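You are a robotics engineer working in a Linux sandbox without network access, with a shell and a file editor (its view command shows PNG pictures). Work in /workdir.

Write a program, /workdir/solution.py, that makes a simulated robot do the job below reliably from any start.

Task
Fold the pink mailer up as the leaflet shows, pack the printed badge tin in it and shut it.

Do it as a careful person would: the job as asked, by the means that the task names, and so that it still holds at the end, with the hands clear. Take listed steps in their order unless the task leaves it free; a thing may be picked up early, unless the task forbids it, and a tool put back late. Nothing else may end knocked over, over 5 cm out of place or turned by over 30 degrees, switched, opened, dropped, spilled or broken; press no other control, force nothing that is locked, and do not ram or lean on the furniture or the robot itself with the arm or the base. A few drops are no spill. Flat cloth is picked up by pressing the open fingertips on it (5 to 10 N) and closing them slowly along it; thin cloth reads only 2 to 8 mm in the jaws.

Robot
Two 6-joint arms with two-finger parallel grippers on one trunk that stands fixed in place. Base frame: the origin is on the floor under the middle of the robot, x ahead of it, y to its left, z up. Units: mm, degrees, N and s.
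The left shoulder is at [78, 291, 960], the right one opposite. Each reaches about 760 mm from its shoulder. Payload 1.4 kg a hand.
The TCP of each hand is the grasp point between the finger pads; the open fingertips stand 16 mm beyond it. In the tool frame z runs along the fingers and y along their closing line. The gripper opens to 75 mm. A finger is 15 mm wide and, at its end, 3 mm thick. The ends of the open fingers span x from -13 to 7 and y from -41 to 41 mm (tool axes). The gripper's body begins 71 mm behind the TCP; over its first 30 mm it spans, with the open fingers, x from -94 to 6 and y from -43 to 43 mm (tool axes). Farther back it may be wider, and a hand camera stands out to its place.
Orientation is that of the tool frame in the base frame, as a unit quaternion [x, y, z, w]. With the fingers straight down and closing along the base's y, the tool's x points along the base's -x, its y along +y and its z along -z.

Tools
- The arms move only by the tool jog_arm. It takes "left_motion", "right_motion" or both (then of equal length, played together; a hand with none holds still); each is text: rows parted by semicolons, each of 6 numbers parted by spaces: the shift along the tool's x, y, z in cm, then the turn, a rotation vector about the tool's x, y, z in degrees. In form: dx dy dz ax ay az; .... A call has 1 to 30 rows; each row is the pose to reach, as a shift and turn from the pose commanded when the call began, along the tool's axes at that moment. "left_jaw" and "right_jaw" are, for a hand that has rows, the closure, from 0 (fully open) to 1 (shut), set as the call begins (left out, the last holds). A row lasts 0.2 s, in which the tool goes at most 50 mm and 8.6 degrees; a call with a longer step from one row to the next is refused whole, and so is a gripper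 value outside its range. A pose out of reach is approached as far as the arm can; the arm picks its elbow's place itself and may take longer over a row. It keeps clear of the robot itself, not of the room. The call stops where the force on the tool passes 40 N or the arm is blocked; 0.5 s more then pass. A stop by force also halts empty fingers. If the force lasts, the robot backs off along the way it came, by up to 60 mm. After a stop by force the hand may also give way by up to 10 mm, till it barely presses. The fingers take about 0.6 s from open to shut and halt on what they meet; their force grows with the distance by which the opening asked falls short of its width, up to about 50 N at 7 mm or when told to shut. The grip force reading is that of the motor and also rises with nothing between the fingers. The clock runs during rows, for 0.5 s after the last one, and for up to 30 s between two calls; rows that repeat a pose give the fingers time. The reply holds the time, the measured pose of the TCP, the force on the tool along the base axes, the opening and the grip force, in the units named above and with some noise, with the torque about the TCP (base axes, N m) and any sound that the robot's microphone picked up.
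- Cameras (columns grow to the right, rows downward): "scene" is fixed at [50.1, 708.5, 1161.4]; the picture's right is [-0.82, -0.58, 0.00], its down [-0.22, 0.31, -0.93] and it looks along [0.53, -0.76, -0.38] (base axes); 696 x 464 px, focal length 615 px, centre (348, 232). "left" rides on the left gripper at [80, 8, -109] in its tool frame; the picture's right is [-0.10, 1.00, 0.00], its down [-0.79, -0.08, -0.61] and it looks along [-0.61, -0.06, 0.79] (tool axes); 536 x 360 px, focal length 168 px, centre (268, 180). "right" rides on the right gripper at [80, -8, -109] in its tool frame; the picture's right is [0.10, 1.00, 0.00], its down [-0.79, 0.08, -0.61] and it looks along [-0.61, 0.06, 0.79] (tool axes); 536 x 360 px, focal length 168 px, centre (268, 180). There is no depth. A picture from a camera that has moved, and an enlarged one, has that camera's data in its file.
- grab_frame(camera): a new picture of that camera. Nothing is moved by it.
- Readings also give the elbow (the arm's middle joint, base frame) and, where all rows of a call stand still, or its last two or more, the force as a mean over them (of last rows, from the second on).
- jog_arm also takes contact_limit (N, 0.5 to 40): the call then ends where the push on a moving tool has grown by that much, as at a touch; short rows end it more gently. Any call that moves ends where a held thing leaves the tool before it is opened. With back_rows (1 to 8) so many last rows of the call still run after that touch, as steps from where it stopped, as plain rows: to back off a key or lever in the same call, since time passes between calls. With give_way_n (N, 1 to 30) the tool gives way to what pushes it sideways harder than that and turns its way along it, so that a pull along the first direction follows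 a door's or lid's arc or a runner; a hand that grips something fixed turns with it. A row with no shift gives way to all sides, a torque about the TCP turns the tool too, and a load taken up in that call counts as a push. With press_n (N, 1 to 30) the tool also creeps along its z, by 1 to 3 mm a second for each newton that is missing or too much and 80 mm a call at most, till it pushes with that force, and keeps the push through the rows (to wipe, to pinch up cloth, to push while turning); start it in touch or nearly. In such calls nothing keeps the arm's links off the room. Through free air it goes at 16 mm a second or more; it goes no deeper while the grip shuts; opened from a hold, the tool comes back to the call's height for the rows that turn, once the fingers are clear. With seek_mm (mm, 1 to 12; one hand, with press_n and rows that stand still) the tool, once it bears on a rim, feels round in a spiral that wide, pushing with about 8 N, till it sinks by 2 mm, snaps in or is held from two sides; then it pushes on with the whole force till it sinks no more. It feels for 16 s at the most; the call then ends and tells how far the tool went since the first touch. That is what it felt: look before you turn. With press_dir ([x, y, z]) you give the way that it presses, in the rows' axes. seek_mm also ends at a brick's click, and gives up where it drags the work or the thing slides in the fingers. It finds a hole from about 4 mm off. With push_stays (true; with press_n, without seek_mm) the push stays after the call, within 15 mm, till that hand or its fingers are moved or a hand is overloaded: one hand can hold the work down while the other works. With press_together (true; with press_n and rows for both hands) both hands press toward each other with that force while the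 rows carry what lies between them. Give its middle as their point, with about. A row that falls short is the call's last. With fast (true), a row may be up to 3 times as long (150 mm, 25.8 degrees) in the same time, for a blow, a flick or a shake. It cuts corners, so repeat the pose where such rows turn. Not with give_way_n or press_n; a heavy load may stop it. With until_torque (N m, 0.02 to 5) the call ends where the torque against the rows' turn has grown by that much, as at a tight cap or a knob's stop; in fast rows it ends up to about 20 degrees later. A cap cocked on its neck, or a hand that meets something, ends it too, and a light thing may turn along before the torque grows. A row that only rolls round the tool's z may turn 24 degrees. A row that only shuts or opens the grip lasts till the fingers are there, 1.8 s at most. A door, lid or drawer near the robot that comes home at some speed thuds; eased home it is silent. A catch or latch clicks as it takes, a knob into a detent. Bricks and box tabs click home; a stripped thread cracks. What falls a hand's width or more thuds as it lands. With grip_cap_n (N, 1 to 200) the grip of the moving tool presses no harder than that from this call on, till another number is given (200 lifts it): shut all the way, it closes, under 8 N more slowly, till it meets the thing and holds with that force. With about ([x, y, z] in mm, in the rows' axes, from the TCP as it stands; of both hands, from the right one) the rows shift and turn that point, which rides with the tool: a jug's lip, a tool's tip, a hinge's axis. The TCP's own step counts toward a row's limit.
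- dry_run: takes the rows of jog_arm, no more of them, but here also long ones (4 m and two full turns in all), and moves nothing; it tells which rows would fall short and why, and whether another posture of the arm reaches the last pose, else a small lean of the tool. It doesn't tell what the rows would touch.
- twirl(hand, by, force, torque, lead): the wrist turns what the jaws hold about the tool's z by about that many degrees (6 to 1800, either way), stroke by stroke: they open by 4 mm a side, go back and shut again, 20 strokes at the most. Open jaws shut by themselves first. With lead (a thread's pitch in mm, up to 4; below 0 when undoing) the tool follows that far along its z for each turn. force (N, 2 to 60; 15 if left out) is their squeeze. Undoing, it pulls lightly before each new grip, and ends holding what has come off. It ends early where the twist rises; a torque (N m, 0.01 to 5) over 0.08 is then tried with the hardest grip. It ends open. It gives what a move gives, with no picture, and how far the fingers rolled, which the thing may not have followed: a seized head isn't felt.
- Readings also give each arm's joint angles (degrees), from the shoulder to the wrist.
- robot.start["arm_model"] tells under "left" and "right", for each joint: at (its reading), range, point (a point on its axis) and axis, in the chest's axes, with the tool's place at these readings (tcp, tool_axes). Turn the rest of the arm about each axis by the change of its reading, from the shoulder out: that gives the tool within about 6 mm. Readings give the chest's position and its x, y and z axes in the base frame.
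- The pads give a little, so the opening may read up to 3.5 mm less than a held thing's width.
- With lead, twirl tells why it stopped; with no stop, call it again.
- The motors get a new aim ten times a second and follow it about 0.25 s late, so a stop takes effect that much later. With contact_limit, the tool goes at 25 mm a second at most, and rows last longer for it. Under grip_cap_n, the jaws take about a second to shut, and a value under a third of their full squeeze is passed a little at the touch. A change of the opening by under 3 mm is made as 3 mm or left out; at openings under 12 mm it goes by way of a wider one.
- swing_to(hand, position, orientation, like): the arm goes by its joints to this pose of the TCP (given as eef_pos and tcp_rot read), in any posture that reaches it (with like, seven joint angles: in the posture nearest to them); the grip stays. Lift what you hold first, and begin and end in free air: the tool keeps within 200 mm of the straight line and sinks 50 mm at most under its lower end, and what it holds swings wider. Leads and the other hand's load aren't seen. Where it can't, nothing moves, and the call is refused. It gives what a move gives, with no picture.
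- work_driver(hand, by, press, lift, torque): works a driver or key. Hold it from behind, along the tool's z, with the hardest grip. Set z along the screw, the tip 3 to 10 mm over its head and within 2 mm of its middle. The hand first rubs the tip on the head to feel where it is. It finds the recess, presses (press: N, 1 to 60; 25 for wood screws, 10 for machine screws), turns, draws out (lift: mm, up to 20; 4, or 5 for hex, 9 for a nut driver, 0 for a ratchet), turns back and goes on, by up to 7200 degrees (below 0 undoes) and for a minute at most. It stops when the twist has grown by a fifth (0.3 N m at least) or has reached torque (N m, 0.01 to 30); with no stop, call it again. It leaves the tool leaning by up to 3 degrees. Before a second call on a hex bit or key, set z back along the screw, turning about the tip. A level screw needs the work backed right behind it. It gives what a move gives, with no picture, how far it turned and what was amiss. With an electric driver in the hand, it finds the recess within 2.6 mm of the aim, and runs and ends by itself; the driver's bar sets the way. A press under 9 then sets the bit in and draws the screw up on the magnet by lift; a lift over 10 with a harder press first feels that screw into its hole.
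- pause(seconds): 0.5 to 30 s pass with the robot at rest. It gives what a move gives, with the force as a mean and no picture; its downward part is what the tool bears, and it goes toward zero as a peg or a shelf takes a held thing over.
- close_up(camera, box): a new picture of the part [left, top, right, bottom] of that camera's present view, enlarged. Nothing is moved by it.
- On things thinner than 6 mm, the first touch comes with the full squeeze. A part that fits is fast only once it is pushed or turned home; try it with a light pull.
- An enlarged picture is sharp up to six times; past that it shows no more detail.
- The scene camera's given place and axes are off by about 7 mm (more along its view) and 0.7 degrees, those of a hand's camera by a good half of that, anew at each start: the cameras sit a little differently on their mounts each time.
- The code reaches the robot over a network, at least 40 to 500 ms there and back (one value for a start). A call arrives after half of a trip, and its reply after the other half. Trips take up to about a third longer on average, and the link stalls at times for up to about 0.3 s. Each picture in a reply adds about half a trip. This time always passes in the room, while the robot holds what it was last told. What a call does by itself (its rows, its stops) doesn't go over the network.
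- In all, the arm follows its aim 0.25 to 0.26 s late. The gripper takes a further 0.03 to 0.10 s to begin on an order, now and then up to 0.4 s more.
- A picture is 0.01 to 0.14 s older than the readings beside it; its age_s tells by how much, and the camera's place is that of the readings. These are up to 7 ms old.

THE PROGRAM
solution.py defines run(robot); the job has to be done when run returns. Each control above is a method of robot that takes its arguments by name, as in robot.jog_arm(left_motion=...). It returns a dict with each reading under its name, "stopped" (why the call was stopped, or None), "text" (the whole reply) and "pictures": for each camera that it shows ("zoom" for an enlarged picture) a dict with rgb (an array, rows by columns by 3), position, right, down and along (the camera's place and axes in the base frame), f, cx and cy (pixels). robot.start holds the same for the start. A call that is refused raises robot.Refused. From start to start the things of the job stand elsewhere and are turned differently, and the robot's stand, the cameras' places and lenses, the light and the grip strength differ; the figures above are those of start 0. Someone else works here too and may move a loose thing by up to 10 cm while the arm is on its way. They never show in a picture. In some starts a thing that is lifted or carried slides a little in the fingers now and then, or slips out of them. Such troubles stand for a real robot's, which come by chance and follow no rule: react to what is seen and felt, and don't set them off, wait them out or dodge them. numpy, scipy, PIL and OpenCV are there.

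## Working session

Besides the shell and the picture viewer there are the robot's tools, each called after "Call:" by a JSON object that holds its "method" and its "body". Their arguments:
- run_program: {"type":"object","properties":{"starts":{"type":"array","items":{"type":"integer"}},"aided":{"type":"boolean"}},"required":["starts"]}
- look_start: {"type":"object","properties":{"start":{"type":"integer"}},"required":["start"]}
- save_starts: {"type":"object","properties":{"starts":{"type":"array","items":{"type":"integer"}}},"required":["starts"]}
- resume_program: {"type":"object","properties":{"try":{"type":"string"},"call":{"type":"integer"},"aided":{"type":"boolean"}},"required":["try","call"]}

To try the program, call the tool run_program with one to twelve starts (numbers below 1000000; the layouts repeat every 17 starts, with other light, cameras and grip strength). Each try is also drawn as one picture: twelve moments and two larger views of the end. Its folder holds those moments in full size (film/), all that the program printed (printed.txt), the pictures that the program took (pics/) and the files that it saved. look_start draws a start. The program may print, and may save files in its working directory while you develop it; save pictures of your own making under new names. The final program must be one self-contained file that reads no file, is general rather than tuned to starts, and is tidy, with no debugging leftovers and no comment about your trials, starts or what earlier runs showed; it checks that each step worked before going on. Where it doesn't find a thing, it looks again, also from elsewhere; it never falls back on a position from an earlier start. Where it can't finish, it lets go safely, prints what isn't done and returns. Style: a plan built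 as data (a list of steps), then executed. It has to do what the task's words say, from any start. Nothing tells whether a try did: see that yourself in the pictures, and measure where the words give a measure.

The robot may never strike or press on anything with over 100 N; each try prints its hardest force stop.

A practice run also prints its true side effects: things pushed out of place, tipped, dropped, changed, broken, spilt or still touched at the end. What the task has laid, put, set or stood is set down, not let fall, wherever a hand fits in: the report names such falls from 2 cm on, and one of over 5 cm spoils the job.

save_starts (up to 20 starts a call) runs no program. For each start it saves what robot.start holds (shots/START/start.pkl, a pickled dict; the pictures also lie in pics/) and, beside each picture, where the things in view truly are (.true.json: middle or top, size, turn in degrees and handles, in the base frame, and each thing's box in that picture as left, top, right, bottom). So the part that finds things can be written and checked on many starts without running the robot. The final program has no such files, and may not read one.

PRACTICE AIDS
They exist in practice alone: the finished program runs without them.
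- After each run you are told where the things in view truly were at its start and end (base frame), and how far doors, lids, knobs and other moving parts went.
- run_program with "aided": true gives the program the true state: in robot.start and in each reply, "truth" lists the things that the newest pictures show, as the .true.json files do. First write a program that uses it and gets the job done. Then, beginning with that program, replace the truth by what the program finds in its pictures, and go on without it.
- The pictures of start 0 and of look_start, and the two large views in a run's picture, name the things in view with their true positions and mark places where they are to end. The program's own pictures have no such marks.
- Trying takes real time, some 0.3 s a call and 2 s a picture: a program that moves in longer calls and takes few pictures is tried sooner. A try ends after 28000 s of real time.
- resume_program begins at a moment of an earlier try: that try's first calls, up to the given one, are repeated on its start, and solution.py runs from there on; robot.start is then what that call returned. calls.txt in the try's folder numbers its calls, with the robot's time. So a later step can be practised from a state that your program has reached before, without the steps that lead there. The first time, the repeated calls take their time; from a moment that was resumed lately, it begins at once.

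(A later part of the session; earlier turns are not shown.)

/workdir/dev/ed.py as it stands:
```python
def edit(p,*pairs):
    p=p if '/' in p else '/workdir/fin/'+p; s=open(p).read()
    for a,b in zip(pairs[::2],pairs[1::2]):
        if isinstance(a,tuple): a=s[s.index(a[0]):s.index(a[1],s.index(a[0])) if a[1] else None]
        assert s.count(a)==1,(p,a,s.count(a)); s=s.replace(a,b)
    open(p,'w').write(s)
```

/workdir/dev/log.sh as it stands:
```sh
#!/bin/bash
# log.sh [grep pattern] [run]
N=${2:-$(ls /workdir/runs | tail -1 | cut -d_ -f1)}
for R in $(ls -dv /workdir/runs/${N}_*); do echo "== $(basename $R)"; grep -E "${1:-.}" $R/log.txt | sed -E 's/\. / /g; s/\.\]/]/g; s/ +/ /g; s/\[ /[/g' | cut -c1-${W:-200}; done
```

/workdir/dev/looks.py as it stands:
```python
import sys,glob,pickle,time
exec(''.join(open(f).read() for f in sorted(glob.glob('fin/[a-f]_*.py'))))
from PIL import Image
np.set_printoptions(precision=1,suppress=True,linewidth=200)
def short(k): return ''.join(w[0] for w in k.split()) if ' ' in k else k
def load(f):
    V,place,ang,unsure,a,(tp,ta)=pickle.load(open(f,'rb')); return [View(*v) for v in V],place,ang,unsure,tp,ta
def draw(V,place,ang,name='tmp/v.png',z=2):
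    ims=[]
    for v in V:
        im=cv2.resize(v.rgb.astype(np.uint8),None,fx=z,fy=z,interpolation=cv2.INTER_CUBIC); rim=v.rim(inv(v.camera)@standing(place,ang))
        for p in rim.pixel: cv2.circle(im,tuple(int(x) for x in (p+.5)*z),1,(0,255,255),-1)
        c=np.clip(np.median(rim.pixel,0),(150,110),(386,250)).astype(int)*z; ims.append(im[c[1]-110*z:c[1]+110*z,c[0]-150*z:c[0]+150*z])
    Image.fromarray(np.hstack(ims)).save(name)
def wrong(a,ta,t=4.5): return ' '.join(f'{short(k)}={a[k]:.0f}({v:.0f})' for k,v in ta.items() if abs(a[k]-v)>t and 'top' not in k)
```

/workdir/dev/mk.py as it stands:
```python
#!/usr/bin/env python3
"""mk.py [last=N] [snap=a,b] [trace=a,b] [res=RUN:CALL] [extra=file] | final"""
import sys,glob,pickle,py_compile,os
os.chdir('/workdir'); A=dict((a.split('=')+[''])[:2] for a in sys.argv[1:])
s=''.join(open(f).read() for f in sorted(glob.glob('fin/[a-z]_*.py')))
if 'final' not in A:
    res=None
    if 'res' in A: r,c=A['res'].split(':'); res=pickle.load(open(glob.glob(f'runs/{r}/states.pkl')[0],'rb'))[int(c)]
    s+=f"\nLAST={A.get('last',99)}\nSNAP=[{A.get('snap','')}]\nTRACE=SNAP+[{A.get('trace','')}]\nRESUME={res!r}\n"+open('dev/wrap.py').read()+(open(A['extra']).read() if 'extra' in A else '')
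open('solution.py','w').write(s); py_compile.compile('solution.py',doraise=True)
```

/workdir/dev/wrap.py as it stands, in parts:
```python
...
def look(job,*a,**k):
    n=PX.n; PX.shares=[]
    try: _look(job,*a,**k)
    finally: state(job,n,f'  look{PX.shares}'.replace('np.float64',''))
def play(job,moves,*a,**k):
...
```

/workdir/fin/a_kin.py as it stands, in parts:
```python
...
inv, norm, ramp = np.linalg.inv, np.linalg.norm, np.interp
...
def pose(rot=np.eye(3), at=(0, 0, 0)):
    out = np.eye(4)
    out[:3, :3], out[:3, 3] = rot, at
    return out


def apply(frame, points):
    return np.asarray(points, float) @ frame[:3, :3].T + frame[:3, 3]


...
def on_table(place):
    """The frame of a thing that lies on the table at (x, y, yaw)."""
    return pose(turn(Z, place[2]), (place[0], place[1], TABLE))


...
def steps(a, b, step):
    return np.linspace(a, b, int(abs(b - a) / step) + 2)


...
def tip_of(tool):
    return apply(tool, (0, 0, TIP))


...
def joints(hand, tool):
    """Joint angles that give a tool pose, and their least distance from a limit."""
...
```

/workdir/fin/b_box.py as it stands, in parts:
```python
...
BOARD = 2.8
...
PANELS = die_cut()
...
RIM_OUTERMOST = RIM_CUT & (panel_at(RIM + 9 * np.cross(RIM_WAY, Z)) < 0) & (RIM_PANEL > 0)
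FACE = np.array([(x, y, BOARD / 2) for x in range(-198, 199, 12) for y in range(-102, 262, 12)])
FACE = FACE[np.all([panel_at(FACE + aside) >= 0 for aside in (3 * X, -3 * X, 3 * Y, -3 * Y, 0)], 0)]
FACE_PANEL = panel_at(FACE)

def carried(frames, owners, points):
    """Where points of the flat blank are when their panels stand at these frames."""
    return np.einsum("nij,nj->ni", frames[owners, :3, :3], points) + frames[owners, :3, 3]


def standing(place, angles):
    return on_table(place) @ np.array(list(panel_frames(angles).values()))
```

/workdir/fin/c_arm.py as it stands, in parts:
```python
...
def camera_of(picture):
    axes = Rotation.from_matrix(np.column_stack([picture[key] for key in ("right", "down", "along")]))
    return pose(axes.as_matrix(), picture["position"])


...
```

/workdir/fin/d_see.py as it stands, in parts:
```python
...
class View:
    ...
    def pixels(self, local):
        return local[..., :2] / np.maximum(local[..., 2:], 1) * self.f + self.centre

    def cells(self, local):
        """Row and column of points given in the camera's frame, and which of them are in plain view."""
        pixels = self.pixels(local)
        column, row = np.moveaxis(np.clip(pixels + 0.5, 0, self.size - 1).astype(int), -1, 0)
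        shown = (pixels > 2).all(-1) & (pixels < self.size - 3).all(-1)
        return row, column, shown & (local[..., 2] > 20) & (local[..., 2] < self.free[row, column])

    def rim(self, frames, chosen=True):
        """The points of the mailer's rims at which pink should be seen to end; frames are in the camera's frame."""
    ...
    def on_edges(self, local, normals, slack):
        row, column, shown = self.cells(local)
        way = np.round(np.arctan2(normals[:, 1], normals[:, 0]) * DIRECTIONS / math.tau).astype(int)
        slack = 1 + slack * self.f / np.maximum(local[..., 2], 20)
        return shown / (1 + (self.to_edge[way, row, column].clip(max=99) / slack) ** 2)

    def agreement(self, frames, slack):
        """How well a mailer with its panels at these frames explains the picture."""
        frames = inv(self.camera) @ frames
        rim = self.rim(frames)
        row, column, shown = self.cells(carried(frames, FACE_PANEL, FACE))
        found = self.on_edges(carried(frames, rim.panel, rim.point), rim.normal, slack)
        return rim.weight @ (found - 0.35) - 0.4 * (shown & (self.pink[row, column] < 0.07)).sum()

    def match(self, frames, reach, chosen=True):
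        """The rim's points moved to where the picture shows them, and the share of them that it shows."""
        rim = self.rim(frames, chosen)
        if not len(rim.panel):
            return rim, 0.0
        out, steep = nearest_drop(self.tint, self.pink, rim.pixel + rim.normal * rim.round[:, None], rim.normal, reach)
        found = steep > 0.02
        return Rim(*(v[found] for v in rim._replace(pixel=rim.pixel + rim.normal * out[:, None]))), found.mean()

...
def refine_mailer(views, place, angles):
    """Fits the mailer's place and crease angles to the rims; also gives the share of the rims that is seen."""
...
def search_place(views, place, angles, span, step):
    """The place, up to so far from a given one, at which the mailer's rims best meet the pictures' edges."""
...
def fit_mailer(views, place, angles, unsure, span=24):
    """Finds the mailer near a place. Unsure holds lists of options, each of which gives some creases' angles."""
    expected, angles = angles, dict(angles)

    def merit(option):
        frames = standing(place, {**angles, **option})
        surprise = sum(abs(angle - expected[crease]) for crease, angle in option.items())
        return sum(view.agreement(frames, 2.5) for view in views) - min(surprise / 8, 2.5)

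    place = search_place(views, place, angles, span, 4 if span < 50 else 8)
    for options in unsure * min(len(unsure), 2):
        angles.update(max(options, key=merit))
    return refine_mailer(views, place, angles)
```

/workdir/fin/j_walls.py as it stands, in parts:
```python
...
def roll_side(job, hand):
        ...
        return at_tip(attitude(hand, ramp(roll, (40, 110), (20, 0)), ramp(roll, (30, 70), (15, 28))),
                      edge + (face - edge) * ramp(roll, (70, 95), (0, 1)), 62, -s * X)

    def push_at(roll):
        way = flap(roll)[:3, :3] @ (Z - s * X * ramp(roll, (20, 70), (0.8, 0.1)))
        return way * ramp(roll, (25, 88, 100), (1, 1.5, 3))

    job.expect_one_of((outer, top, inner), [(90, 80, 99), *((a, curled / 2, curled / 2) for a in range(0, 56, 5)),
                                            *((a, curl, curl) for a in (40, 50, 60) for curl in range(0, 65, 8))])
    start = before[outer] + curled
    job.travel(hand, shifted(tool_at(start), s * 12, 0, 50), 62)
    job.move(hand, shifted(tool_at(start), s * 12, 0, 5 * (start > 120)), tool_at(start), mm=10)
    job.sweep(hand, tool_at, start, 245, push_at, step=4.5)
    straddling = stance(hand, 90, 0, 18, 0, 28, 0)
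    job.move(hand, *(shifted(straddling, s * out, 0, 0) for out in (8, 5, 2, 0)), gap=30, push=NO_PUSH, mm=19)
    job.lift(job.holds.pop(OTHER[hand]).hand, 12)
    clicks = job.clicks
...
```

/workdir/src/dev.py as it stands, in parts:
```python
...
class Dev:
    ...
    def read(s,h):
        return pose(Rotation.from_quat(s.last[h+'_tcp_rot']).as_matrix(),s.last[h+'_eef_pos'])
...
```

```bash
cd /workdir && grep -n "expect_one_of" fin/*.py | head; cat > tmp/u3.py <<'E'
exec(open('dev/looks.py').read())
for f,h in (('052_start13/look357','right'),('052_start13/look393','left'),('052_start13/look412','left'),('053_start2/look418','right'),('053_start2/look475','left')):
    try: V,place,ang,unsure,tp,ta=load(f'runs/{f}.pkl')
    except Exception as e: print(e); continue
    C=[f'{h} {p}' for p in ('outer','top','inner')]
    opts=[dict(zip(C,o)) for o in [(90,80,99),*((a,0,0) for a in range(0,56,5)),*((a,c,c) for a in (40,50,60) for c in range(0,65,8))]]
    t=time.time(); p,a,sh=fit_mailer(V,place,ang,[opts]); 
    sc=sorted(((round(sum(v.agreement(standing(p,{**a,**o}),2.5) for v in V)),*o.values()) for o in opts),reverse=True)
    print(f,f'{sh:.2f}',[round(a[c]) for c in C],[ta.get(c) for c in C],wrong(a,ta),sc[:2],[s for s in sc if s[1]==90],f'{time.time()-t:.1f}')
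E
python3 tmp/u3.py
```

```text
fin/g_job.py:59:        self.expect_one_of((crease,), [likely, *steps(low, high, 2 if crease in ("back", "lid") else 4)])
fin/g_job.py:61:    def expect_one_of(self, creases, options):
fin/j_walls.py:243:    job.expect_one_of((outer, top, inner), [(90, 80, 99), *((a, curled / 2, curled / 2) for a in range(0, 56, 5)),
052_start13/look357 0.95 [90, 80, 99] [89.5, None, 98.5]  [(104, 90, 80, 99), (72, 60, 48, 48)] [(104, 90, 80, 99)] 0.3
052_start13/look393 0.89 [53, 58, 57] [51.2, 56.7, 59.5]  [(250, 60, 56, 56), (242, 60, 64, 64)] [(233, 90, 80, 99)] 0.7
052_start13/look412 0.68 [90, 80, 99] [None, 50.9, 43.0] lfe=90(85) li=99(43) [(50, 50, 56, 56), (47, 50, 48, 48)] [(44, 90, 80, 99)] 0.3
053_start2/look418 0.91 [90, 78, 99] [89.7, 72.0, 106.9] ri=99(107) [(292, 90, 80, 99), (227, 50, 56, 56)] [(292, 90, 80, 99)] 0.7
053_start2/look475 0.88 [91, 79, 99] [50.5, 57.0, 51.2] ri=103(89) lo=91(50) li=99(51) [(228, 90, 80, 99), (224, 60, 56, 56)] [(228, 90, 80, 99)] 0.7
```

```bash
cd /workdir && cat > tmp/u4.py <<'E'
exec(open('dev/looks.py').read())
V,place,ang,unsure,tp,ta=load('runs/053_start2/look475.pkl'); ims=[]
for A in ({**ang,**ta},ang):
    p,a,sh=fit_mailer(V,place,A,[]); print(p,tp,sh,wrong(a,ta),[round(v.agreement(standing(p,a),2.5)) for v in V]); draw(V[::2],p,a); ims.append(np.array(Image.open('tmp/v.png')))
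Image.fromarray(np.vstack(ims)).save('tmp/v.png')
E
python3 tmp/u4.py
```

```text
[377.5  33.  -82.4] [382.3  33.7 -82.3] 0.9220963172804533  [87, 87, 22, 26]
[377.7  32.9 -82.4] [382.3  33.7 -82.3] 0.8751642575558476 ri=103(89) lo=91(50) li=99(51) [78, 99, 22, 29]
```

View /workdir/tmp/v.png

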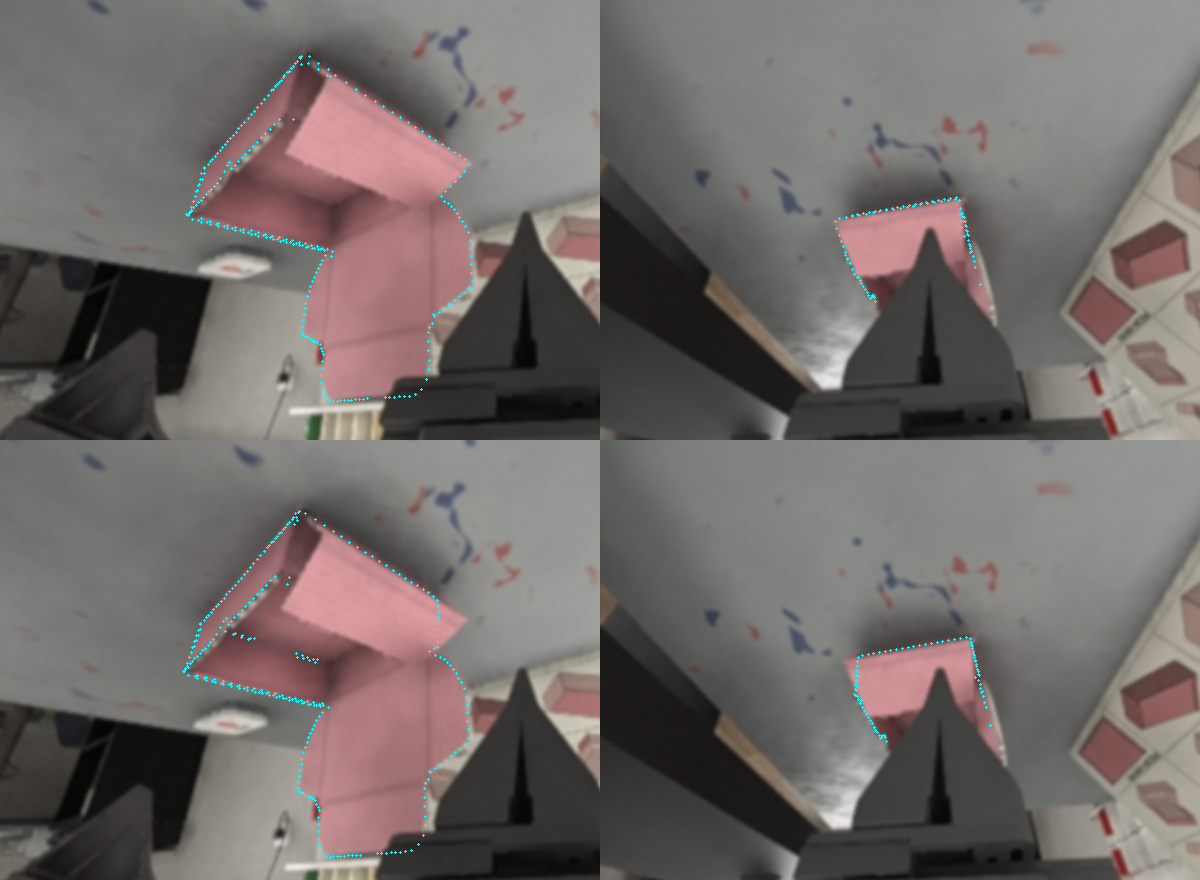

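```bash
cd /workdir && nproc && cat > tmp/u5.py <<'E'
import os; os.environ['OMP_NUM_THREADS']=os.environ['OPENBLAS_NUM_THREADS']='1'
exec(open('dev/looks.py').read())
cv2.setNumThreads(1)
from multiprocessing import Pool
OUTL=[np.insert(p.outline,2,BOARD/2,axis=1) for p in PANELS.values()]
def parts(v,frames):
    frames=inv(v.camera)@frames; rim=v.rim(frames); row,col,sh=v.cells(carried(frames,FACE_PANEL,FACE))
    found=v.on_edges(carried(frames,rim.panel,rim.point),rim.normal,2.5); m=np.zeros(v.pink.shape,np.uint8)
    for F,o in zip(frames,OUTL): cv2.fillPoly(m,[np.int32(v.pixels(apply(F,o))*8)],1,shift=3)
    return rim.weight@found,rim.weight.sum(),(sh&(v.pink[row,col]<.07)).sum(),v.vote[m>0].sum()
def one(f):
    V,place,ang,unsure,tp,ta=load(f)
    if ta.get('back',0)<5 or tp is None or norm(tp-place)>25: return []
    p,a,sh=fit_mailer(V,place,{**ang,**ta},[]); out=[]
    for v in V: v.vote=np.clip((v.pink-.1)/.04,-1,1)*(v.free>5000)
    for c in ta:
        if 'top' in c or 'inner' in c or ('ear' in c or 'outer' in c) and a[c.split()[0]+' outer']>45: continue
        if c not in unsure and hash(f+c)%4: continue
        A=np.arange(max(-28,ta[c]-90),min(112,ta[c]+90),4.); out.append((f,c,c in unsure,ta[c],A,np.array([np.sum([parts(v,standing(p,{**a,c:x})) for v in V],0) for x in A])))
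    return out
if __name__=='__main__':
    fs=sorted(glob.glob('runs/052_*/look*.pkl')); R=sum(Pool(os.cpu_count()).map(one,fs),[]); pickle.dump(R,open('tmp/scan.pkl','wb')); print(len(fs),len(R))
E
time python3 tmp/u5.py; cat > tmp/u6.py <<'E'
import pickle,numpy as np
R=pickle.load(open('tmp/scan.pkl','rb'))
for w in ((1,-.35,-.4,0),(1,-.35,0,.02),(1,-.35,0,.05),(1,-.5,0,.05),(1,-.65,0,.05),(1,-.5,0,.1),(1,-.65,0,.1),(1,-.65,0,.02),(1,-.8,0,.05),(0,0,0,1)):
    e=np.array([A[(S@w).argmax()]-t for f,c,u,t,A,S in R]); u=np.array([r[2] for r in R])
    print(w,[(abs(e)>k).sum() for k in (6,10,20)],[(abs(e[u])>k).sum() for k in (6,10,20)],u.sum())
E
python3 tmp/u6.py | sed 's/np.int64//g'
```

```text
2
153 262
(1, -0.35, -0.4, 0) [(15), (12), (10)] [(4), (3), (3)] 127
(1, -0.35, 0, 0.02) [(14), (12), (9)] [(4), (4), (4)] 127
(1, -0.35, 0, 0.05) [(13), (12), (8)] [(4), (4), (4)] 127
(1, -0.5, 0, 0.05) [(18), (13), (7)] [(7), (4), (3)] 127
(1, -0.65, 0, 0.05) [(24), (15), (8)] [(10), (6), (4)] 127
(1, -0.5, 0, 0.1) [(20), (14), (8)] [(9), (5), (4)] 127
(1, -0.65, 0, 0.1) [(25), (15), (8)] [(11), (6), (4)] 127
(1, -0.65, 0, 0.02) [(22), (14), (7)] [(9), (6), (4)] 127
(1, -0.8, 0, 0.05) [(30), (19), (9)] [(14), (8), (4)] 127
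(0, 0, 0, 1) [(48), (43), (38)] [(31), (28), (24)] 127
real	0m40.524s
user	1m12.515s
sys	0m3.794s
```

```bash
cd /workdir && cat > tmp/u7.py <<'E'
import pickle,numpy as np
R=pickle.load(open('tmp/scan.pkl','rb'))
for w in ((1,-.35,0,.05),):
    for f,c,u,t,A,S in R:
        s=S@w; k=s.argmax()
        if abs(A[k]-t)>6: print(f[14:-4],c,u,t,round(A[k]),'gain %.1f'%(s[k]-s[abs(A-t)<4].max()),'old %.1f'%((S@(1,-.35,-.4,0)).max()-(S@(1,-.35,-.4,0))[abs(A-t)<4].max()))
E
python3 tmp/u7.py; for s in 11 15; do echo == $s; sed -n '/STEP 23/,$p' runs/052_start$s/log.txt | sed -E 's/\. / /g; s/\.\]/]/g; s/ +/ /g; s/\[ /[/g; s/STEP ([0-9]+).* t=/S\1 t=/' | cut -c1-150; done
```

```text
11/look273 right back ear False -12.9 4 gain 0.2 old 0.3
11/look368 left back ear False 89.2 103 gain 0.0 old 0.0
13/look175 right back ear False -11.2 -28 gain 1.6 old 1.7
13/look299 left back ear False 89.2 15 gain 0.0 old 0.0
13/look412 left wing False 0.8 32 gain 7.0 old 0.7
13/look414 left front ear True 85.0 55 gain 1.6 old 0.8
13/look414 left back ear True 86.2 56 gain 2.0 old 1.5
13/look416 left front ear True 85.0 19 gain 2.3 old 0.0
13/look416 left back ear True 86.2 56 gain 2.1 old 1.6
15/look286 left front ear False 92.2 110 gain 0.8 old 0.8
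15/look357 left back ear False 88.6 -1 gain 0.0 old 0.0
2/look306 left back ear False 90.4 80 gain 0.0 old 0.0
2/look388 left front ear False 91.8 2 gain 2.9 old 2.9
== 11
[471] S23 t=1079
[478] look[(0.92)] [405 40 -85] err [5 0 -0] lt=89(81) rt=89(80)
[480] tin [540 -263 -90] ([535.0, -259.0, 752.0], -90.0)
[486] carry_tin+6 r aim [-0 -5 12] err [-14 17 19] push [0 0 0] gap 54.6
[487] carry_tin+11 r aim [-0 -5 12] err [-15 19 17] push [0 0 -2] gap 54.6
[488] carry_tin+12 r aim [0 -5 12] err [-13 16 14] push [0 0 0] gap 66.3
[491] tin [412 56 -88] ([408.0, 53.0, 755.0], -87.0)
[497] look[(0.92)] [407 39 -84] err [5 -0 -0] lt=88(81) rt=88(80)
[498] S24 t=1131
[510] look[(0.92)] [389 38 -84] err [5 0 -0] lt=88(81) rt=87(80)
[511] S25 t=1156
[523] look[(0.89)] [389 38 -84] err [6 1 0] lw=62 lt=88(81) rt=86(80)
[524] S26 t=1184
[527] crease_wing+14 l aim [-60 62 116] err [7 12 7] push [3 4 -0] gap 49.7
[535] look[(0.9)] [390 38 -84] err [6 1 -0] lw=85(88) lt=88(81) rt=84(80)
[536] S27 t=1210
[545] look[(0.92)] [389 38 -85] err [5 0 -0] lt=87(81)
[557] look[(0.92)] [379 -37 -96] err [5 -1 -0] lt=86(81)
[558] S28 t=1253
[570] look[(0.92)] [378 -37 -96] err [5 -1 -0] lt=85(81) rw=62
[571] S29 t=1280
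[574] crease_wing+14 r aim [60 59 115] err [-6 14 5] push [-3 4 -0] gap 49.9
[582] look[(0.93)] [379 -37 -95] err [5 -1 -0] rw=86
[583] S30 t=1307
[596] look[(0.94)] [379 -37 -95] err [5 -1 -0] tuck=25
[597] S31 t=1337
[608] look[(0.88)] [379 -37 -95] err [5 -1 -0] tuck=89
[609] S32 t=1371
[616] look[(0.87)] [388 -2 -95] err [5 -1 -0] 
[617] S33 t=1387
[626] look[(0.9)] [388 -1 -95] err [5 0 -0] tuck=89(79) lw=87
[640] look[(0.94)] [388 -1 -94] err [4 -0 -0] lid=37 tuck=78
[641] S34 t=1444
[662] look[(0.93)] [385 -2 -97] err [5 -0 -0] lid=82 tuck=102
[676] shut_lid+36 l aim [-40 -32 55] err [-8 -9 -3] push [0 0 -12] gap 0.0
[683] look[(0.97)] [381 -3 -99] err [5 0 -0] lid=90 tuck=85 lbe=83(90)
[684] END t=1534
== 15
[388] S23 t=823
[395] look[(0.94)] [393 42 -88] err [6 2 0] lt=86(81) rt=88(80)
[397] tin [532 -298 -90] ([525.0, -297.0, 752.0], -90.0)
[399] tin [531 -298 -90] ([525.0, -297.0, 752.0], -90.0)
[405] carry_tin+6 r aim [0 -5 12] err [-14 15 17] push [0 0 0] gap 54.3
[406] carry_tin+11 r aim [0 -5 12] err [-14 16 16] push [0 0 -2] gap 54.3
[407] carry_tin+12 r aim [0 -5 12] err [-13 15 14] push [0 0 0] gap 67.3
[410] tin [403 59 -91] ([398.0, 54.0, 755.0], -91.0)
[416] look[(0.94)] [399 41 -86] err [6 2 0] rt=88(80)
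[417] S24 t=874
[429] look[(0.9)] [387 41 -84] err [6 2 0] rt=87(80)
[430] S25 t=898
[442] look[(0.89)] [387 41 -84] err [6 2 0] tuck=-4 lw=61 rt=85(80)
[443] S26 t=924
[446] crease_wing+14 l aim [-60 62 116] err [4 13 8] push [3 4 -0] gap 49.9
[454] look[(0.9)] [388 41 -84] err [6 2 -0] lw=85(88) rt=84(80)
[455] S27 t=950
[464] look[(0.93)] [387 41 -84] err [6 2 0] rt=85(80) ri=106(100)
[476] look[(0.95)] [375 -39 -96] err [6 1 0] rt=86(80) ri=106(100)
[477] S28 t=989
[489] look[(0.95)] [375 -40 -96] err [6 1 -0] tuck=-6 lw=90 rw=61 rt=85(80) ri=106(100)
[490] S29 t=1015
[493] crease_wing+14 r aim [60 59 115] err [-6 14 8] push [-3 4 0] gap 49.9
[501] look[(0.95)] [377 -40 -95] err [6 0 -0] rw=84(87) rt=85(80) ri=105(100)
[502] S30 t=1040
[515] look[(0.94)] [377 -40 -95] err [6 0 -0] tuck=25 rt=85(80) ri=105(100)
[516] S31 t=1068
[527] look[(0.83)] [377 -39 -96] err [6 1 0] tuck=96 lw=92(88) rw=83(87) rt=86(80) ri=106(100)
[528] S32 t=1100
[535] look[(0.84)] [388 0 -95] err [7 2 -0] lw=92(88) lt=77(81) rt=85(80) ri=106(100)
[536] S33 t=1116
[545] look[(0.87)] [388 0 -95] err [7 2 0] tuck=97(80) lw=86 lt=75(81) rt=85(80) ri=106(100)
[559] look[(0.92)] [388 0 -95] err [6 2 0] lid=36 tuck=99(80) lt=75(81) rt=84(80) ri=107(100)
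[560] S34 t=1169
[581] look[(0.96)] [388 -0 -95] err [6 2 0] lid=91 tuck=85 lt=75(81) rt=84(80) ri=108(100)
[582] END t=1212
```

```bash
cd /workdir && python3 - <<'E'
import sys; sys.path.insert(0,'dev')
from ed import edit
edit('b_box.py',('FACE = np.array','\n\ndef carried'),'OUTLINES = [np.insert(panel.outline, 2, BOARD / 2, axis=1) for panel in PANELS.values()]\n')
edit('d_see.py',('        rim = self.rim(frames)\n        row, column, shown','    def match'),'''        rim, covered = self.rim(frames), np.zeros(self.pink.shape, np.uint8)
        for frame, outline in zip(frames, OUTLINES):
            cv2.fillPoly(covered, [np.int32(self.pixels(apply(frame, outline)) * 8)], 1, shift=3)
        pink = np.clip((self.pink[(covered > 0) & (self.free > 5000)] - 0.1) / 0.04, -1, 1)
        found = self.on_edges(carried(frames, rim.panel, rim.point), rim.normal, slack)
        return rim.weight @ (found - 0.35) + 0.04 * pink.sum()

''')
E
python3 tmp/u3.py; cat > tmp/u4.py <<'E'
exec(open('dev/looks.py').read())
V,place,ang,unsure,tp,ta=load('runs/052_start15/look527.pkl'); ims=[]
for t in range(64,105,4): print(t,[round(v.agreement(standing(place,{**ang,'tuck':t}),2.5),1) for v in V],end='; ')
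for A in ({**ang,**ta,'tuck':80},{**ang,'tuck':96}):
    p,a,sh=fit_mailer(V,place,A,[]); print(p,tp,sh,a['tuck'],a['lid']); draw(V,p,a); ims.append(np.array(Image.open('tmp/v.png')))
Image.fromarray(np.vstack(ims)).save('tmp/v.png')
E
python3 tmp/u4.py | sed 's/np.float64//g'
```

```text
052_start13/look357 0.95 [90, 80, 99] [89.5, None, 98.5]  [(664, 90, 80, 99), (628, 60, 48, 48)] [(664, 90, 80, 99)] 0.5
052_start13/look393 0.89 [53, 58, 57] [51.2, 56.7, 59.5]  [(1690, 60, 56, 56), (1682, 60, 64, 64)] [(1650, 90, 80, 99)] 1.4
052_start13/look412 0.68 [90, 80, 99] [None, 50.9, 43.0] lfe=90(85) li=99(43) [(679, 50, 56, 56), (675, 50, 48, 48)] [(660, 90, 80, 99)] 0.5
053_start2/look418 0.91 [90, 78, 99] [89.7, 72.0, 106.9] ri=99(107) [(1948, 90, 80, 99), (1893, 50, 56, 56)] [(1948, 90, 80, 99)] 1.0
053_start2/look475 0.88 [91, 79, 99] [50.5, 57.0, 51.2] ri=103(89) lo=91(50) li=99(51) [(1620, 60, 56, 56), (1616, 60, 48, 48)] [(1610, 90, 80, 99)] 1.2
64 [(413.1), (114.7)]; 68 [(419.7), (114.7)]; 72 [(432.3), (114.7)]; 76 [(439.3), (114.7)]; 80 [(441.6), (114.7)]; 84 [(440.6), (114.7)]; 88 [(437.5), (114.7)]; 92 [(434.7), (114.7)]; 96 [(434.3), (114.7)]; 100 [(434.4), (114.7)]; 104 [(434.8), (114.7)]; [376.8 -39.8 -95.6] [370.7 -40.7 -95.7] 0.9023136246786633 80.0 -0.678395460555923
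[377.1 -39.4 -95.6] [370.7 -40.7 -95.7] 0.8423645320197044 96.31889073737905 -0.1837166435686865
```

View /workdir/tmp/v.png

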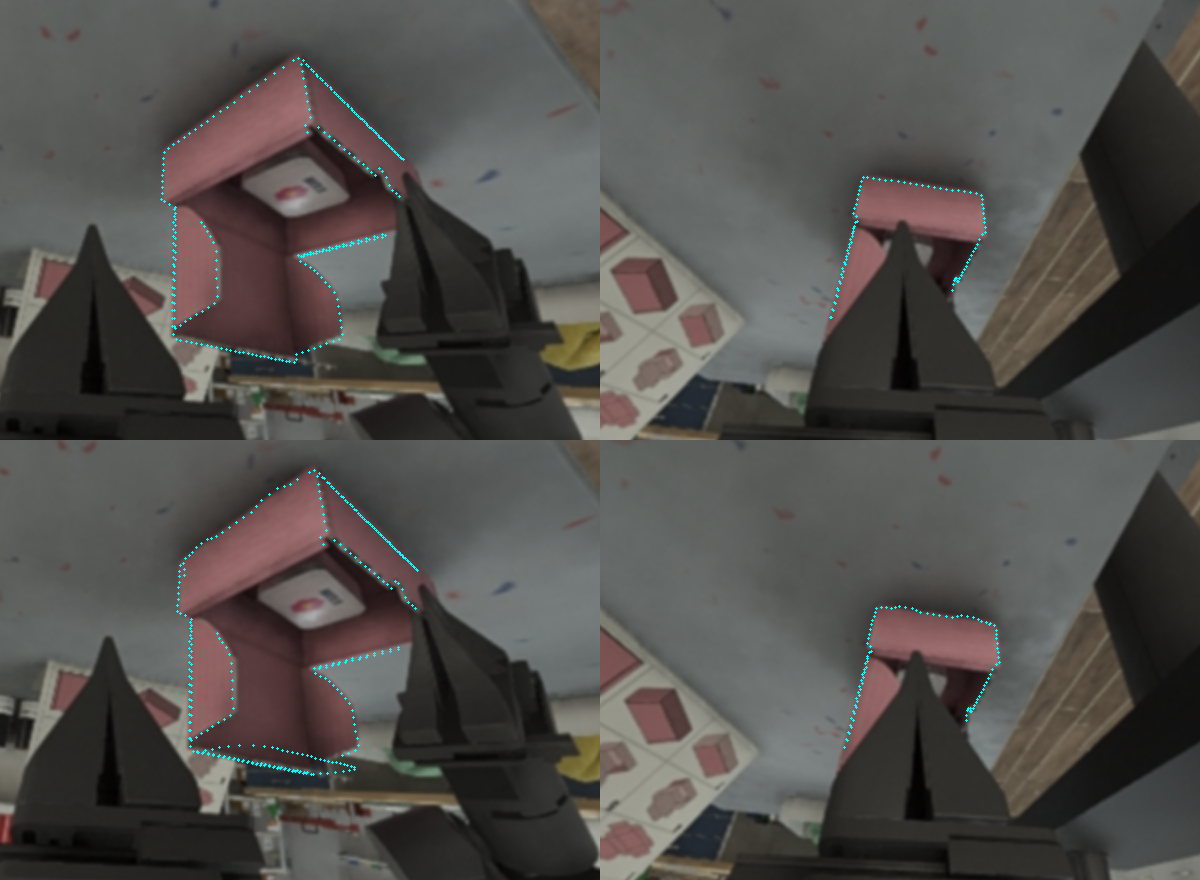

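```bash
cd /workdir && python3 - <<'E'
import sys; sys.path.insert(0,'dev')
from ed import edit
edit('d_see.py',"    place = search_place(views, place, angles, span, 4 if span < 50 else 8)\n","    place = refine_mailer(views, search_place(views, place, angles, span, 4 if span < 50 else 8), angles)[0]\n")
edit('j_walls.py',"for a in (40, 50, 60) for curl","for a in (40, 47, 54) for curl")
E
sed -i 's/(40,50,60)/(40,47,54)/' tmp/u3.py; python3 tmp/u3.py | cut -c1-100; cat > tmp/u1.py <<'E'
import os; os.environ['OMP_NUM_THREADS']=os.environ['OPENBLAS_NUM_THREADS']='1'
exec(open('dev/looks.py').read())
cv2.setNumThreads(1)
from multiprocessing import Pool
def one(f):
    V,place,ang,U,tp,ta=load(f)
    if isinstance(U,dict): U=[[{c:a} for a in [l,*steps(lo,hi,2 if c in('back','lid') else 4)]] for c,(lo,l,hi) in U.items()]
    p,a,sh=fit_mailer(V,place,ang,U); w=wrong(a,{k:v for k,v in ta.items() if 'inner' not in k})
    return f'{f[14:-4]} {len(V)} {sh:.2f} {w} | ' if (w or sh<.8) and ta.get('back',0)>5 else ''
if __name__=='__main__':
  for r in sys.argv[1:]: print(''.join(Pool(2).map(one,sorted(glob.glob(f'runs/{r}/look*.pkl')))))
E
python3 tmp/u1.py '052_*'; dev/mk.py; python3 dev/mock.py 2 | tail -3; dev/mk.py res=052_start15:388 snap=23 last=23
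```

```text
052_start13/look357 0.95 [90, 80, 99] [89.5, None, 98.5]  [(663, 90, 80, 99), (627, 47, 56, 56)] [(6
052_start13/look393 0.89 [49, 57, 57] [51.2, 56.7, 59.5]  [(1694, 54, 56, 56), (1691, 54, 64, 64)] [
052_start13/look412 0.83 [40, 54, 55] [None, 50.9, 43.0] lfe=90(85) li=55(43) [(717, 40, 48, 48), (7
053_start2/look418 0.91 [90, 78, 99] [89.7, 72.0, 106.9] ri=99(107) [(1948, 90, 80, 99), (1893, 47, 
053_start2/look475 0.90 [47, 53, 54] [50.5, 57.0, 51.2] ri=103(89) [(1630, 47, 56, 56), (1625, 54, 5
13/look412 2 0.71 lfe=90(85) | 13/look414 3 0.74 lfe=90(85) lo=89(34) ro=57(90) rbe=98(90) | 13/look416 4 0.73 lfe=90(85) lo=90(34) back=93(88) lw=21(1) ro=79(90) rbe=94(90) | 13/look441 4 0.07 lfe=91(86) lo=90(57) back=93(87) lid=0(-5) rbe=94(90) tuck=-7(-1) | 13/look444 6 0.03 lfe=61(86) lo=60(27) front=58(88) lbe=91(86) back=111(88) lw=22(1) rfe=84(90) lid=20(-0) rbe=103(90) rw=21(1) | 13/look447 8 0.04 lfe=60(86) lo=61(25) front=58(88) lbe=57(86) back=111(88) lw=-27(1) rfe=103(90) lid=19(-0) rbe=103(90) rw=20(1) tuck=14(-1) | 15/look515 2 0.94 lw=92(88) | 15/look527 2 0.92 lw=93(88) | 2/look285 2 0.92 lfe=88(93) | 
mock ok t=1228 calls=591
```

Call:
{"method": "resume_program", "body": {"try": "052_start15", "call": 388, "aided": true}}

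```text
start 15: the program ran to its end; ended at 880 s after 53 calls; force stops 0; side effects: none; picture: runs/054_start15/film.png
truly, at the start (base frame, mm): pink mailer middle [419.0, 141.0, 741.0], turned -99.0 degrees; printed badge tin middle [426.0, -218.0, 752.0], turned -117.0 degrees; pink mailer inside top [423.0, 141.0, 743.0], turned -99.0 degrees; pink mailer left front ear middle [356.0, 267.0, 741.0], turned to -0.0 degrees (shut 90.0, open 0.0); pink mailer right inner wall middle [391.0, -36.0, 741.0], turned to 0.0 degrees (shut 90.0, open 0.0); pink mailer front wall middle [337.0, 154.0, 741.0], turned to 0.0 degrees (shut 90.0, open 0.0); pink mailer right wall top middle [395.0, -7.0, 741.0], turned to 0.0 degrees (shut 90.0, open 0.0); pink mailer right front ear middle [320.0, 41.0, 741.0], turned to -0.0 degrees (shut 90.0, open 0.0); pink mailer left outer wall middle [437.0, 260.0, 741.0], turned to -0.0 degrees (shut 90.0, open 0.0); pink mailer right outer wall middle [400.0, 23.0, 741.0], turned to -0.0 degrees (shut 90.0, open 0.0); pink mailer left wall top middle [442.0, 289.0, 741.0], turned to 0.0 degrees (shut 90.0, open 0.0); pink mailer left inner wall middle [447.0, 318.0, 741.0], turned to 0.0 degrees (shut 90.0, open 0.0); pink mailer right back ear middle [482.0, 15.0, 741.0], turned to 0.0 degrees (shut 90.0, open 0.0); pink mailer left back ear middle [517.0, 242.0, 741.0], turned to 0.0 degrees (shut 90.0, open 0.0); pink mailer back wall middle [501.0, 128.0, 741.0], turned to -0.0 degrees (shut 90.0, open 0.0); pink mailer right lid wing middle [567.0, 15.0, 741.0], turned to 0.0 degrees (shut 90.0, open 0.0)
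truly, at the end (base frame, mm): pink mailer middle [392.0, 39.0, 741.0], turned -86.0 degrees; printed badge tin middle [395.0, 53.0, 755.0], turned -90.0 degrees; pink mailer left lid wing middle [444.0, 144.0, 851.0], turned to 0.6 degrees (shut 90.0, open 0.0); pink mailer right lid wing middle [458.0, -58.0, 851.0], turned to 1.1 degrees (shut 90.0, open 0.0); pink mailer right wall top middle [398.0, -51.0, 795.0], turned to 79.5 degrees (shut 90.0, open 0.0); pink mailer left wall top middle [386.0, 129.0, 795.0], turned to 81.0 degrees (shut 90.0, open 0.0); pink mailer right outer wall middle [398.0, -55.0, 768.0], turned to 89.6 degrees (shut 90.0, open 0.0); pink mailer right inner wall middle [398.0, -47.0, 770.0], turned to 99.6 degrees (shut 90.0, open 0.0); pink mailer left outer wall middle [386.0, 132.0, 768.0], turned to 89.5 degrees (shut 90.0, open 0.0); pink mailer left inner wall middle [386.0, 125.0, 770.0], turned to 98.1 degrees (shut 90.0, open 0.0); pink mailer right back ear middle [430.0, -49.0, 767.0], turned to 89.5 degrees (shut 90.0, open 0.0); pink mailer tuck flap middle [454.0, 43.0, 927.0], turned to 0.3 degrees (shut 90.0, open 0.0); pink mailer lid middle [451.0, 43.0, 849.0], turned to -1.5 degrees (shut 90.0, open 0.0); pink mailer front wall middle [335.0, 35.0, 768.0], turned to 89.4 degrees (shut 90.0, open 0.0); pink mailer back wall middle [449.0, 43.0, 768.0], turned to 89.2 degrees (shut 90.0, open 0.0)
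truly, parts that move: pink mailer left front ear turns from 90 (shut) to 0 (open) degrees: -0 at the start, -34.1 to 171.9 on the way, 89.5 at the end; pink mailer right inner wall turns from 90 (shut) to 0 (open) degrees: 0 at the start, 0 to 111.3 on the way, 99.6 at the end; pink mailer front wall turns from 90 (shut) to 0 (open) degrees: 0 at the start, 0 to 148.5 on the way, 89.4 at the end; pink mailer right wall top turns from 90 (shut) to 0 (open) degrees: 0 at the start, -0.4 to 90.9 on the way, 79.5 at the end; pink mailer right front ear turns from 90 (shut) to 0 (open) degrees: -0 at the start, -32.9 to 172 on the way, 89.5 at the end; pink mailer left outer wall turns from 90 (shut) to 0 (open) degrees: -0 at the start, -0 to 90 on the way, 89.5 at the end; pink mailer right outer wall turns from 90 (shut) to 0 (open) degrees: -0 at the start, -0 to 90.4 on the way, 89.6 at the end; pink mailer left wall top turns from 90 (shut) to 0 (open) degrees: 0 at the start, 0 to 98.4 on the way, 81 at the end
```

```bash
cd /workdir && dev/log.sh 'tin' | head -30; ls runs/054*/s*.png
```

```text
== 054_start15
[388] STEP 23 pack the tin t=823
[396] take_tin+8 r aim [337 61 69] err [-1 -2 -2] push [0 0 0] gap 74.8
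[399] tin [531 -298 -90] ([525.0, -297.0, 752.0], -90.0)
[400] take_tin+8 r aim [344 129 69] err [-2 -2 -2] push [0 0 0] gap 74.8
[403] tin [532 -299 -90] ([525.0, -297.0, 752.0], -90.0)
[404] take_tin+15 r aim [344 129 9] err [-2 -1 -2] push [0 0 0] gap 74.8
[407] take_tin+16 r aim [344 129 9] err [-2 -1 -2] push [0 0 0] gap 54.3
[410] carry_tin+6 r aim [344 129 84] err [-0 -3 -4] push [0 0 0] gap 54.3
[413] carry_tin+6 r aim [190 -5 84] err [0 -1 -2] push [0 0 0] gap 54.3
[416] carry_tin+6 r aim [0 -5 82] err [2 -2 -3] push [0 0 0] gap 54.3
[419] carry_tin+6 r aim [0 -5 12] err [-14 15 16] push [0 0 0] gap 54.3
[422] carry_tin+11 r aim [0 -5 12] err [-14 15 16] push [0 0 -2] gap 54.3
[425] carry_tin+12 r aim [0 -5 12] err [-12 13 14] push [0 0 0] gap 67.3
[428] carry_tin+13 r aim [-0 -5 80] err [1 -1 -0] push [0 0 0] gap 67.3
[431] pack_tin+4 r aim [40 -15 130] err [-0 0 -2] push [0 0 0] gap 75.0
[434] tin [401 57 -90] ([395.0, 53.0, 755.0], -90.0)
runs/054_start15/s396_take_tin+8.png
runs/054_start15/s400_take_tin+8.png
runs/054_start15/s404_take_tin+15.png
runs/054_start15/s407_take_tin+16.png
runs/054_start15/s410_carry_tin+6.png
runs/054_start15/s413_carry_tin+6.png
runs/054_start15/s416_carry_tin+6.png
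runs/054_start15/s419_carry_tin+6.png
runs/054_start15/s422_carry_tin+11.png
runs/054_start15/s425_carry_tin+12.png
runs/054_start15/s428_carry_tin+13.png
runs/054_start15/s431_pack_tin+4.png
```

```bash
cd /workdir && cat > dev/sheet.py <<'E'
import sys,glob,numpy as np
from PIL import Image
r=sys.argv[1]; fs=[glob.glob(f'/workdir/runs/{r}*/s{n}_*.png')[0] for n in sys.argv[2:]]
Image.fromarray(np.vstack([np.array(Image.open(f)) for f in fs])).save('/workdir/tmp/v.png')
E
python3 dev/sheet.py 054 416 419 425
```

```text
(no output)
```

View /workdir/tmp/v.png

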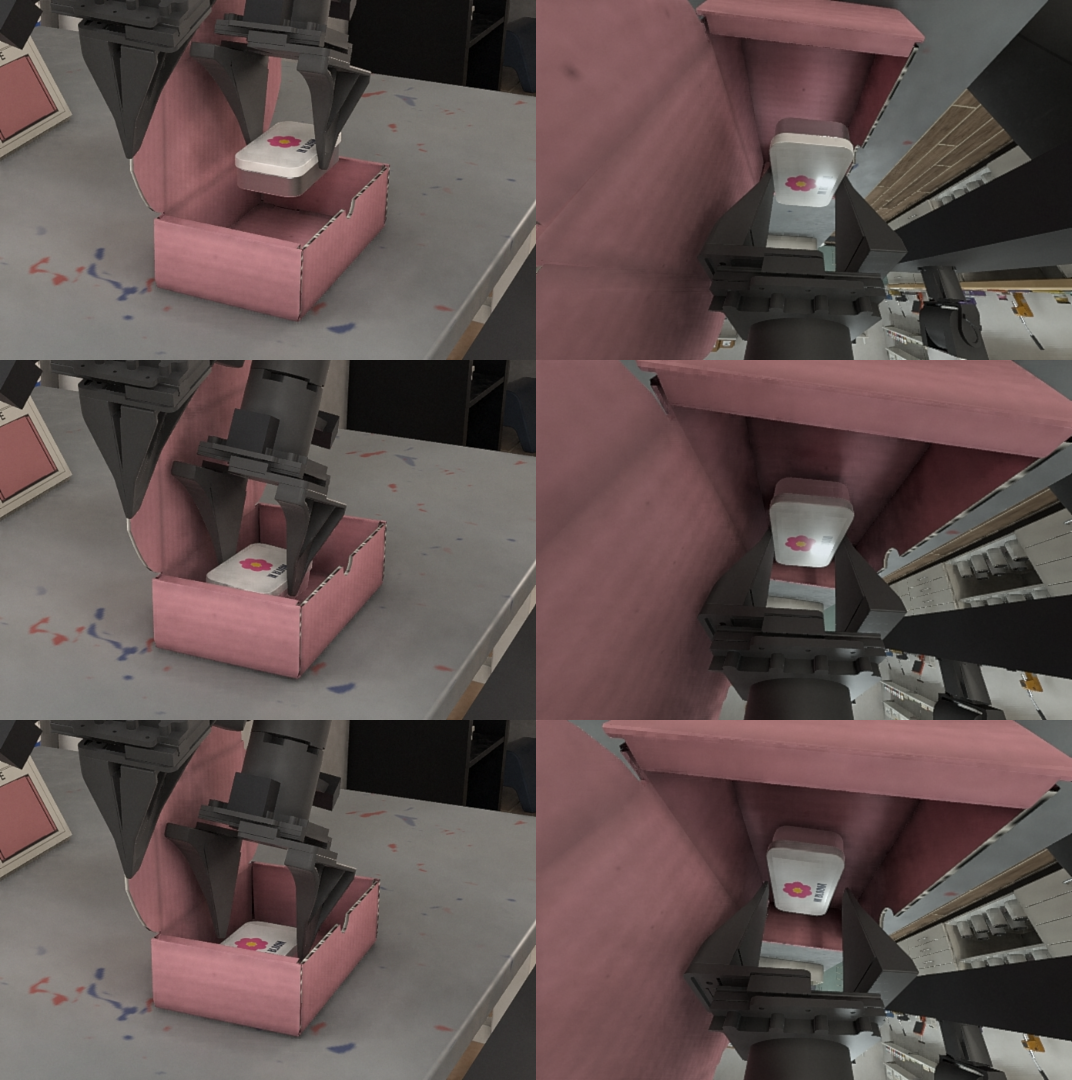

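```bash
cd /workdir && sed -n '419p' runs/054_start15/calls.txt | cut -c1-600; ls runs/054_start15/pics | head -40 | tr '\n' ' '; cat > tmp/q.py <<'E'
exec(open('dev/looks.py').read())
import json
M=pose(np.array([[.10,1,0],[-.79,.08,-.61],[-.61,.06,.79]]).T,(80,-8,-109)); M[:3,:3]=Rotation.from_matrix(M[:3,:3]).as_matrix()
for f in sorted(glob.glob('runs/054_start15/pics/*right.json'))[-11:-5]:
    j=json.load(open(f)); T=camera_of(j)@inv(M); B=inv(on_table((393,42,-88)))@T
    print(f[-16:],joints('right',T),tip_of(B),np.round(B[:3,2],2)*100,'cam',apply(B,(80,-8,-109)))
E
python3 tmp/q.py
```

```text
419 859.9 s jog_arm
441_left.json 441_left.png 442_right.json 442_right.png 444_left.json 444_left.png 445_right.json 445_right.png 447_zoom.json 447_zoom.png 448_right.json 448_right.png 449_right.json 449_right.png 451_zoom.json 451_zoom.png 452_right.json 452_right.png 453_right.json 453_right.png 455_zoom.json 455_zoom.png 456_right.json 456_right.png 458_zoom.json 458_zoom.png 459_right.json 459_right.png 461_zoom.json 461_zoom.png 462_right.json 462_right.png 464_zoom.json 464_zoom.png 465_right.json 465_right.png 467_zoom.json 467_zoom.png 468_right.json 468_right.png s/462_right.json (array([ -1.8,  52.6,  60.7,  70.9,  70.4, -94.6]), np.float64(17.113707458580336)) [341.1 118.6  78.3] [-34.  -5. -94.] cam [458.7 132.  168.3]
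s/465_right.json (array([ 22.2,  26. , 105.8,  44.3,  72.2, -70.3]), np.float64(43.71579541132198)) [190.  -11.3  77.9] [-31.  -5. -95.] cam [304.5   3.3 171.5]
s/468_right.json (array([ 44.5,  45.2,  74.8,  49.5,  76.3, -47.7]), 34.69880455444721) [ 5.5 -8.  75.4] [-29.  -3. -96.] cam [118.5   5.5 171.1]
s/471_right.json (array([ 44.7,  49.7,  79.9,  34.5,  76.3, -47.4]), 40.72973553041706) [-10.9   8.2  23.9] [-35.   4. -93.] cam [107.9  15.  112.9]
s/474_right.json (array([ 44.7,  49.7,  80.1,  34.2,  76.5, -47.3]), 40.99922816340748) [-11.    8.6  23.4] [-35.   4. -93.] cam [107.9  14.8 112.3]
s/477_right.json (array([ 44.7,  49.9,  80. ,  34.6,  76.4, -47.2]), 40.92453892213965) [-9.3  6.7 21.5] [-35.   3. -94.] cam [109.   13.6 111.2]
```

```bash
cd /workdir && ls runs/054_start15/film; grep -n "motor\|50" src/shape.py | cut -c1-220; grep -n "def pack" -A14 exp/acts.py | cut -c1-260
```

```text
00_0s.png
01_30s.png
02_74s.png
03_102s.png
04_154s.png
05_203s.png
06_295s.png
07_364s.png
08_505s.png
09_629s.png
10_826s.png
11_880s.png
19:    E=[(*(hub+fw*50),32),(*(hub+fw*25),30),(*((hub+wr)/2),33),(*wr,36)]+[(*(wr+(el-wr)*t),34) for t in (.15,.3,.45,.6,.8,1)]
153:def pack(d,h,at,yaw):
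154-    Bi=inv(d.B); cands=[at_tip(turn(Z,yaw+k*180)@attitude(h,35,0,90),(*at,740+9)) for k in (0,1)]
155-    G=Bi@max(cands,key=lambda T:joints(h,T)[1])
156-    d.m(h,backed(G,70),gap=75); d.m(h,G,mm=10); d.m(h,gap=51); d.tip(d.B,h); d.log(d.last.get(h+'_finger_force')); d.m(h,shifted(G,0,0,80),mm=12)
157-    T=at_tip(attitude(h,35,0,90),(0,-5,9+BOARD))
158-    d.m(h,[shifted(T,OUT[h]*220,0,80),shifted(T,0,0,70)]); d.look('over',keep=False); d.m(h,T,mm=10); d.m(h,gap=66); d.m(h,shifted(T,0,0,70),mm=12); d.look('packed')
159-def wing1(d,h,top=122,tilt=27):
160-    s=OUT[h]; k=h+' wing'; st=lambda a:{**d.ang,k:a}; a0=d.ang.get(k,0)
161-    G=inv(panel_frames(st(0))[k])@astride(k,st(0),(s*111,183),attitude(h,tilt,0,90)); P=lambda a:panel_frames(st(a))[k]@G
162-    d.m(h,backed(P(a0),50),gap=40); d.m(h,P(a0),mm=12); d.m(h,gap=0); d.tip(d.B,h)
163-    A=steps(a0,top,6); d.m(h,[P(t) for t in A],states=[st(t) for t in A]); d.tip(d.B,h); d.look(f'w{h[0]}top',[h],keep=False)
164-    A=steps(top,64,7); d.m(h,[P(t) for t in A],states=[st(t) for t in A]); d.ang[k]=66; d.m(h,gap=30); d.m(h,backed(d.here(h),60),mm=12); d.look('w'+h[0])
165-def wing2(d,h,tilt=55,crush=14):
166-    s=OUT[h]; k=h+' wing'; a0=d.ang[k]; g=50; R=attitude(h,tilt,0,90); ang=dict(d.ang); st=lambda a:{**ang,k:a}
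167-    P=lambda a:touch(k,st(a),(s*np.interp(a,(90,145),(113,116)),170),R,opening=g,toward=-Y,length=4)
```

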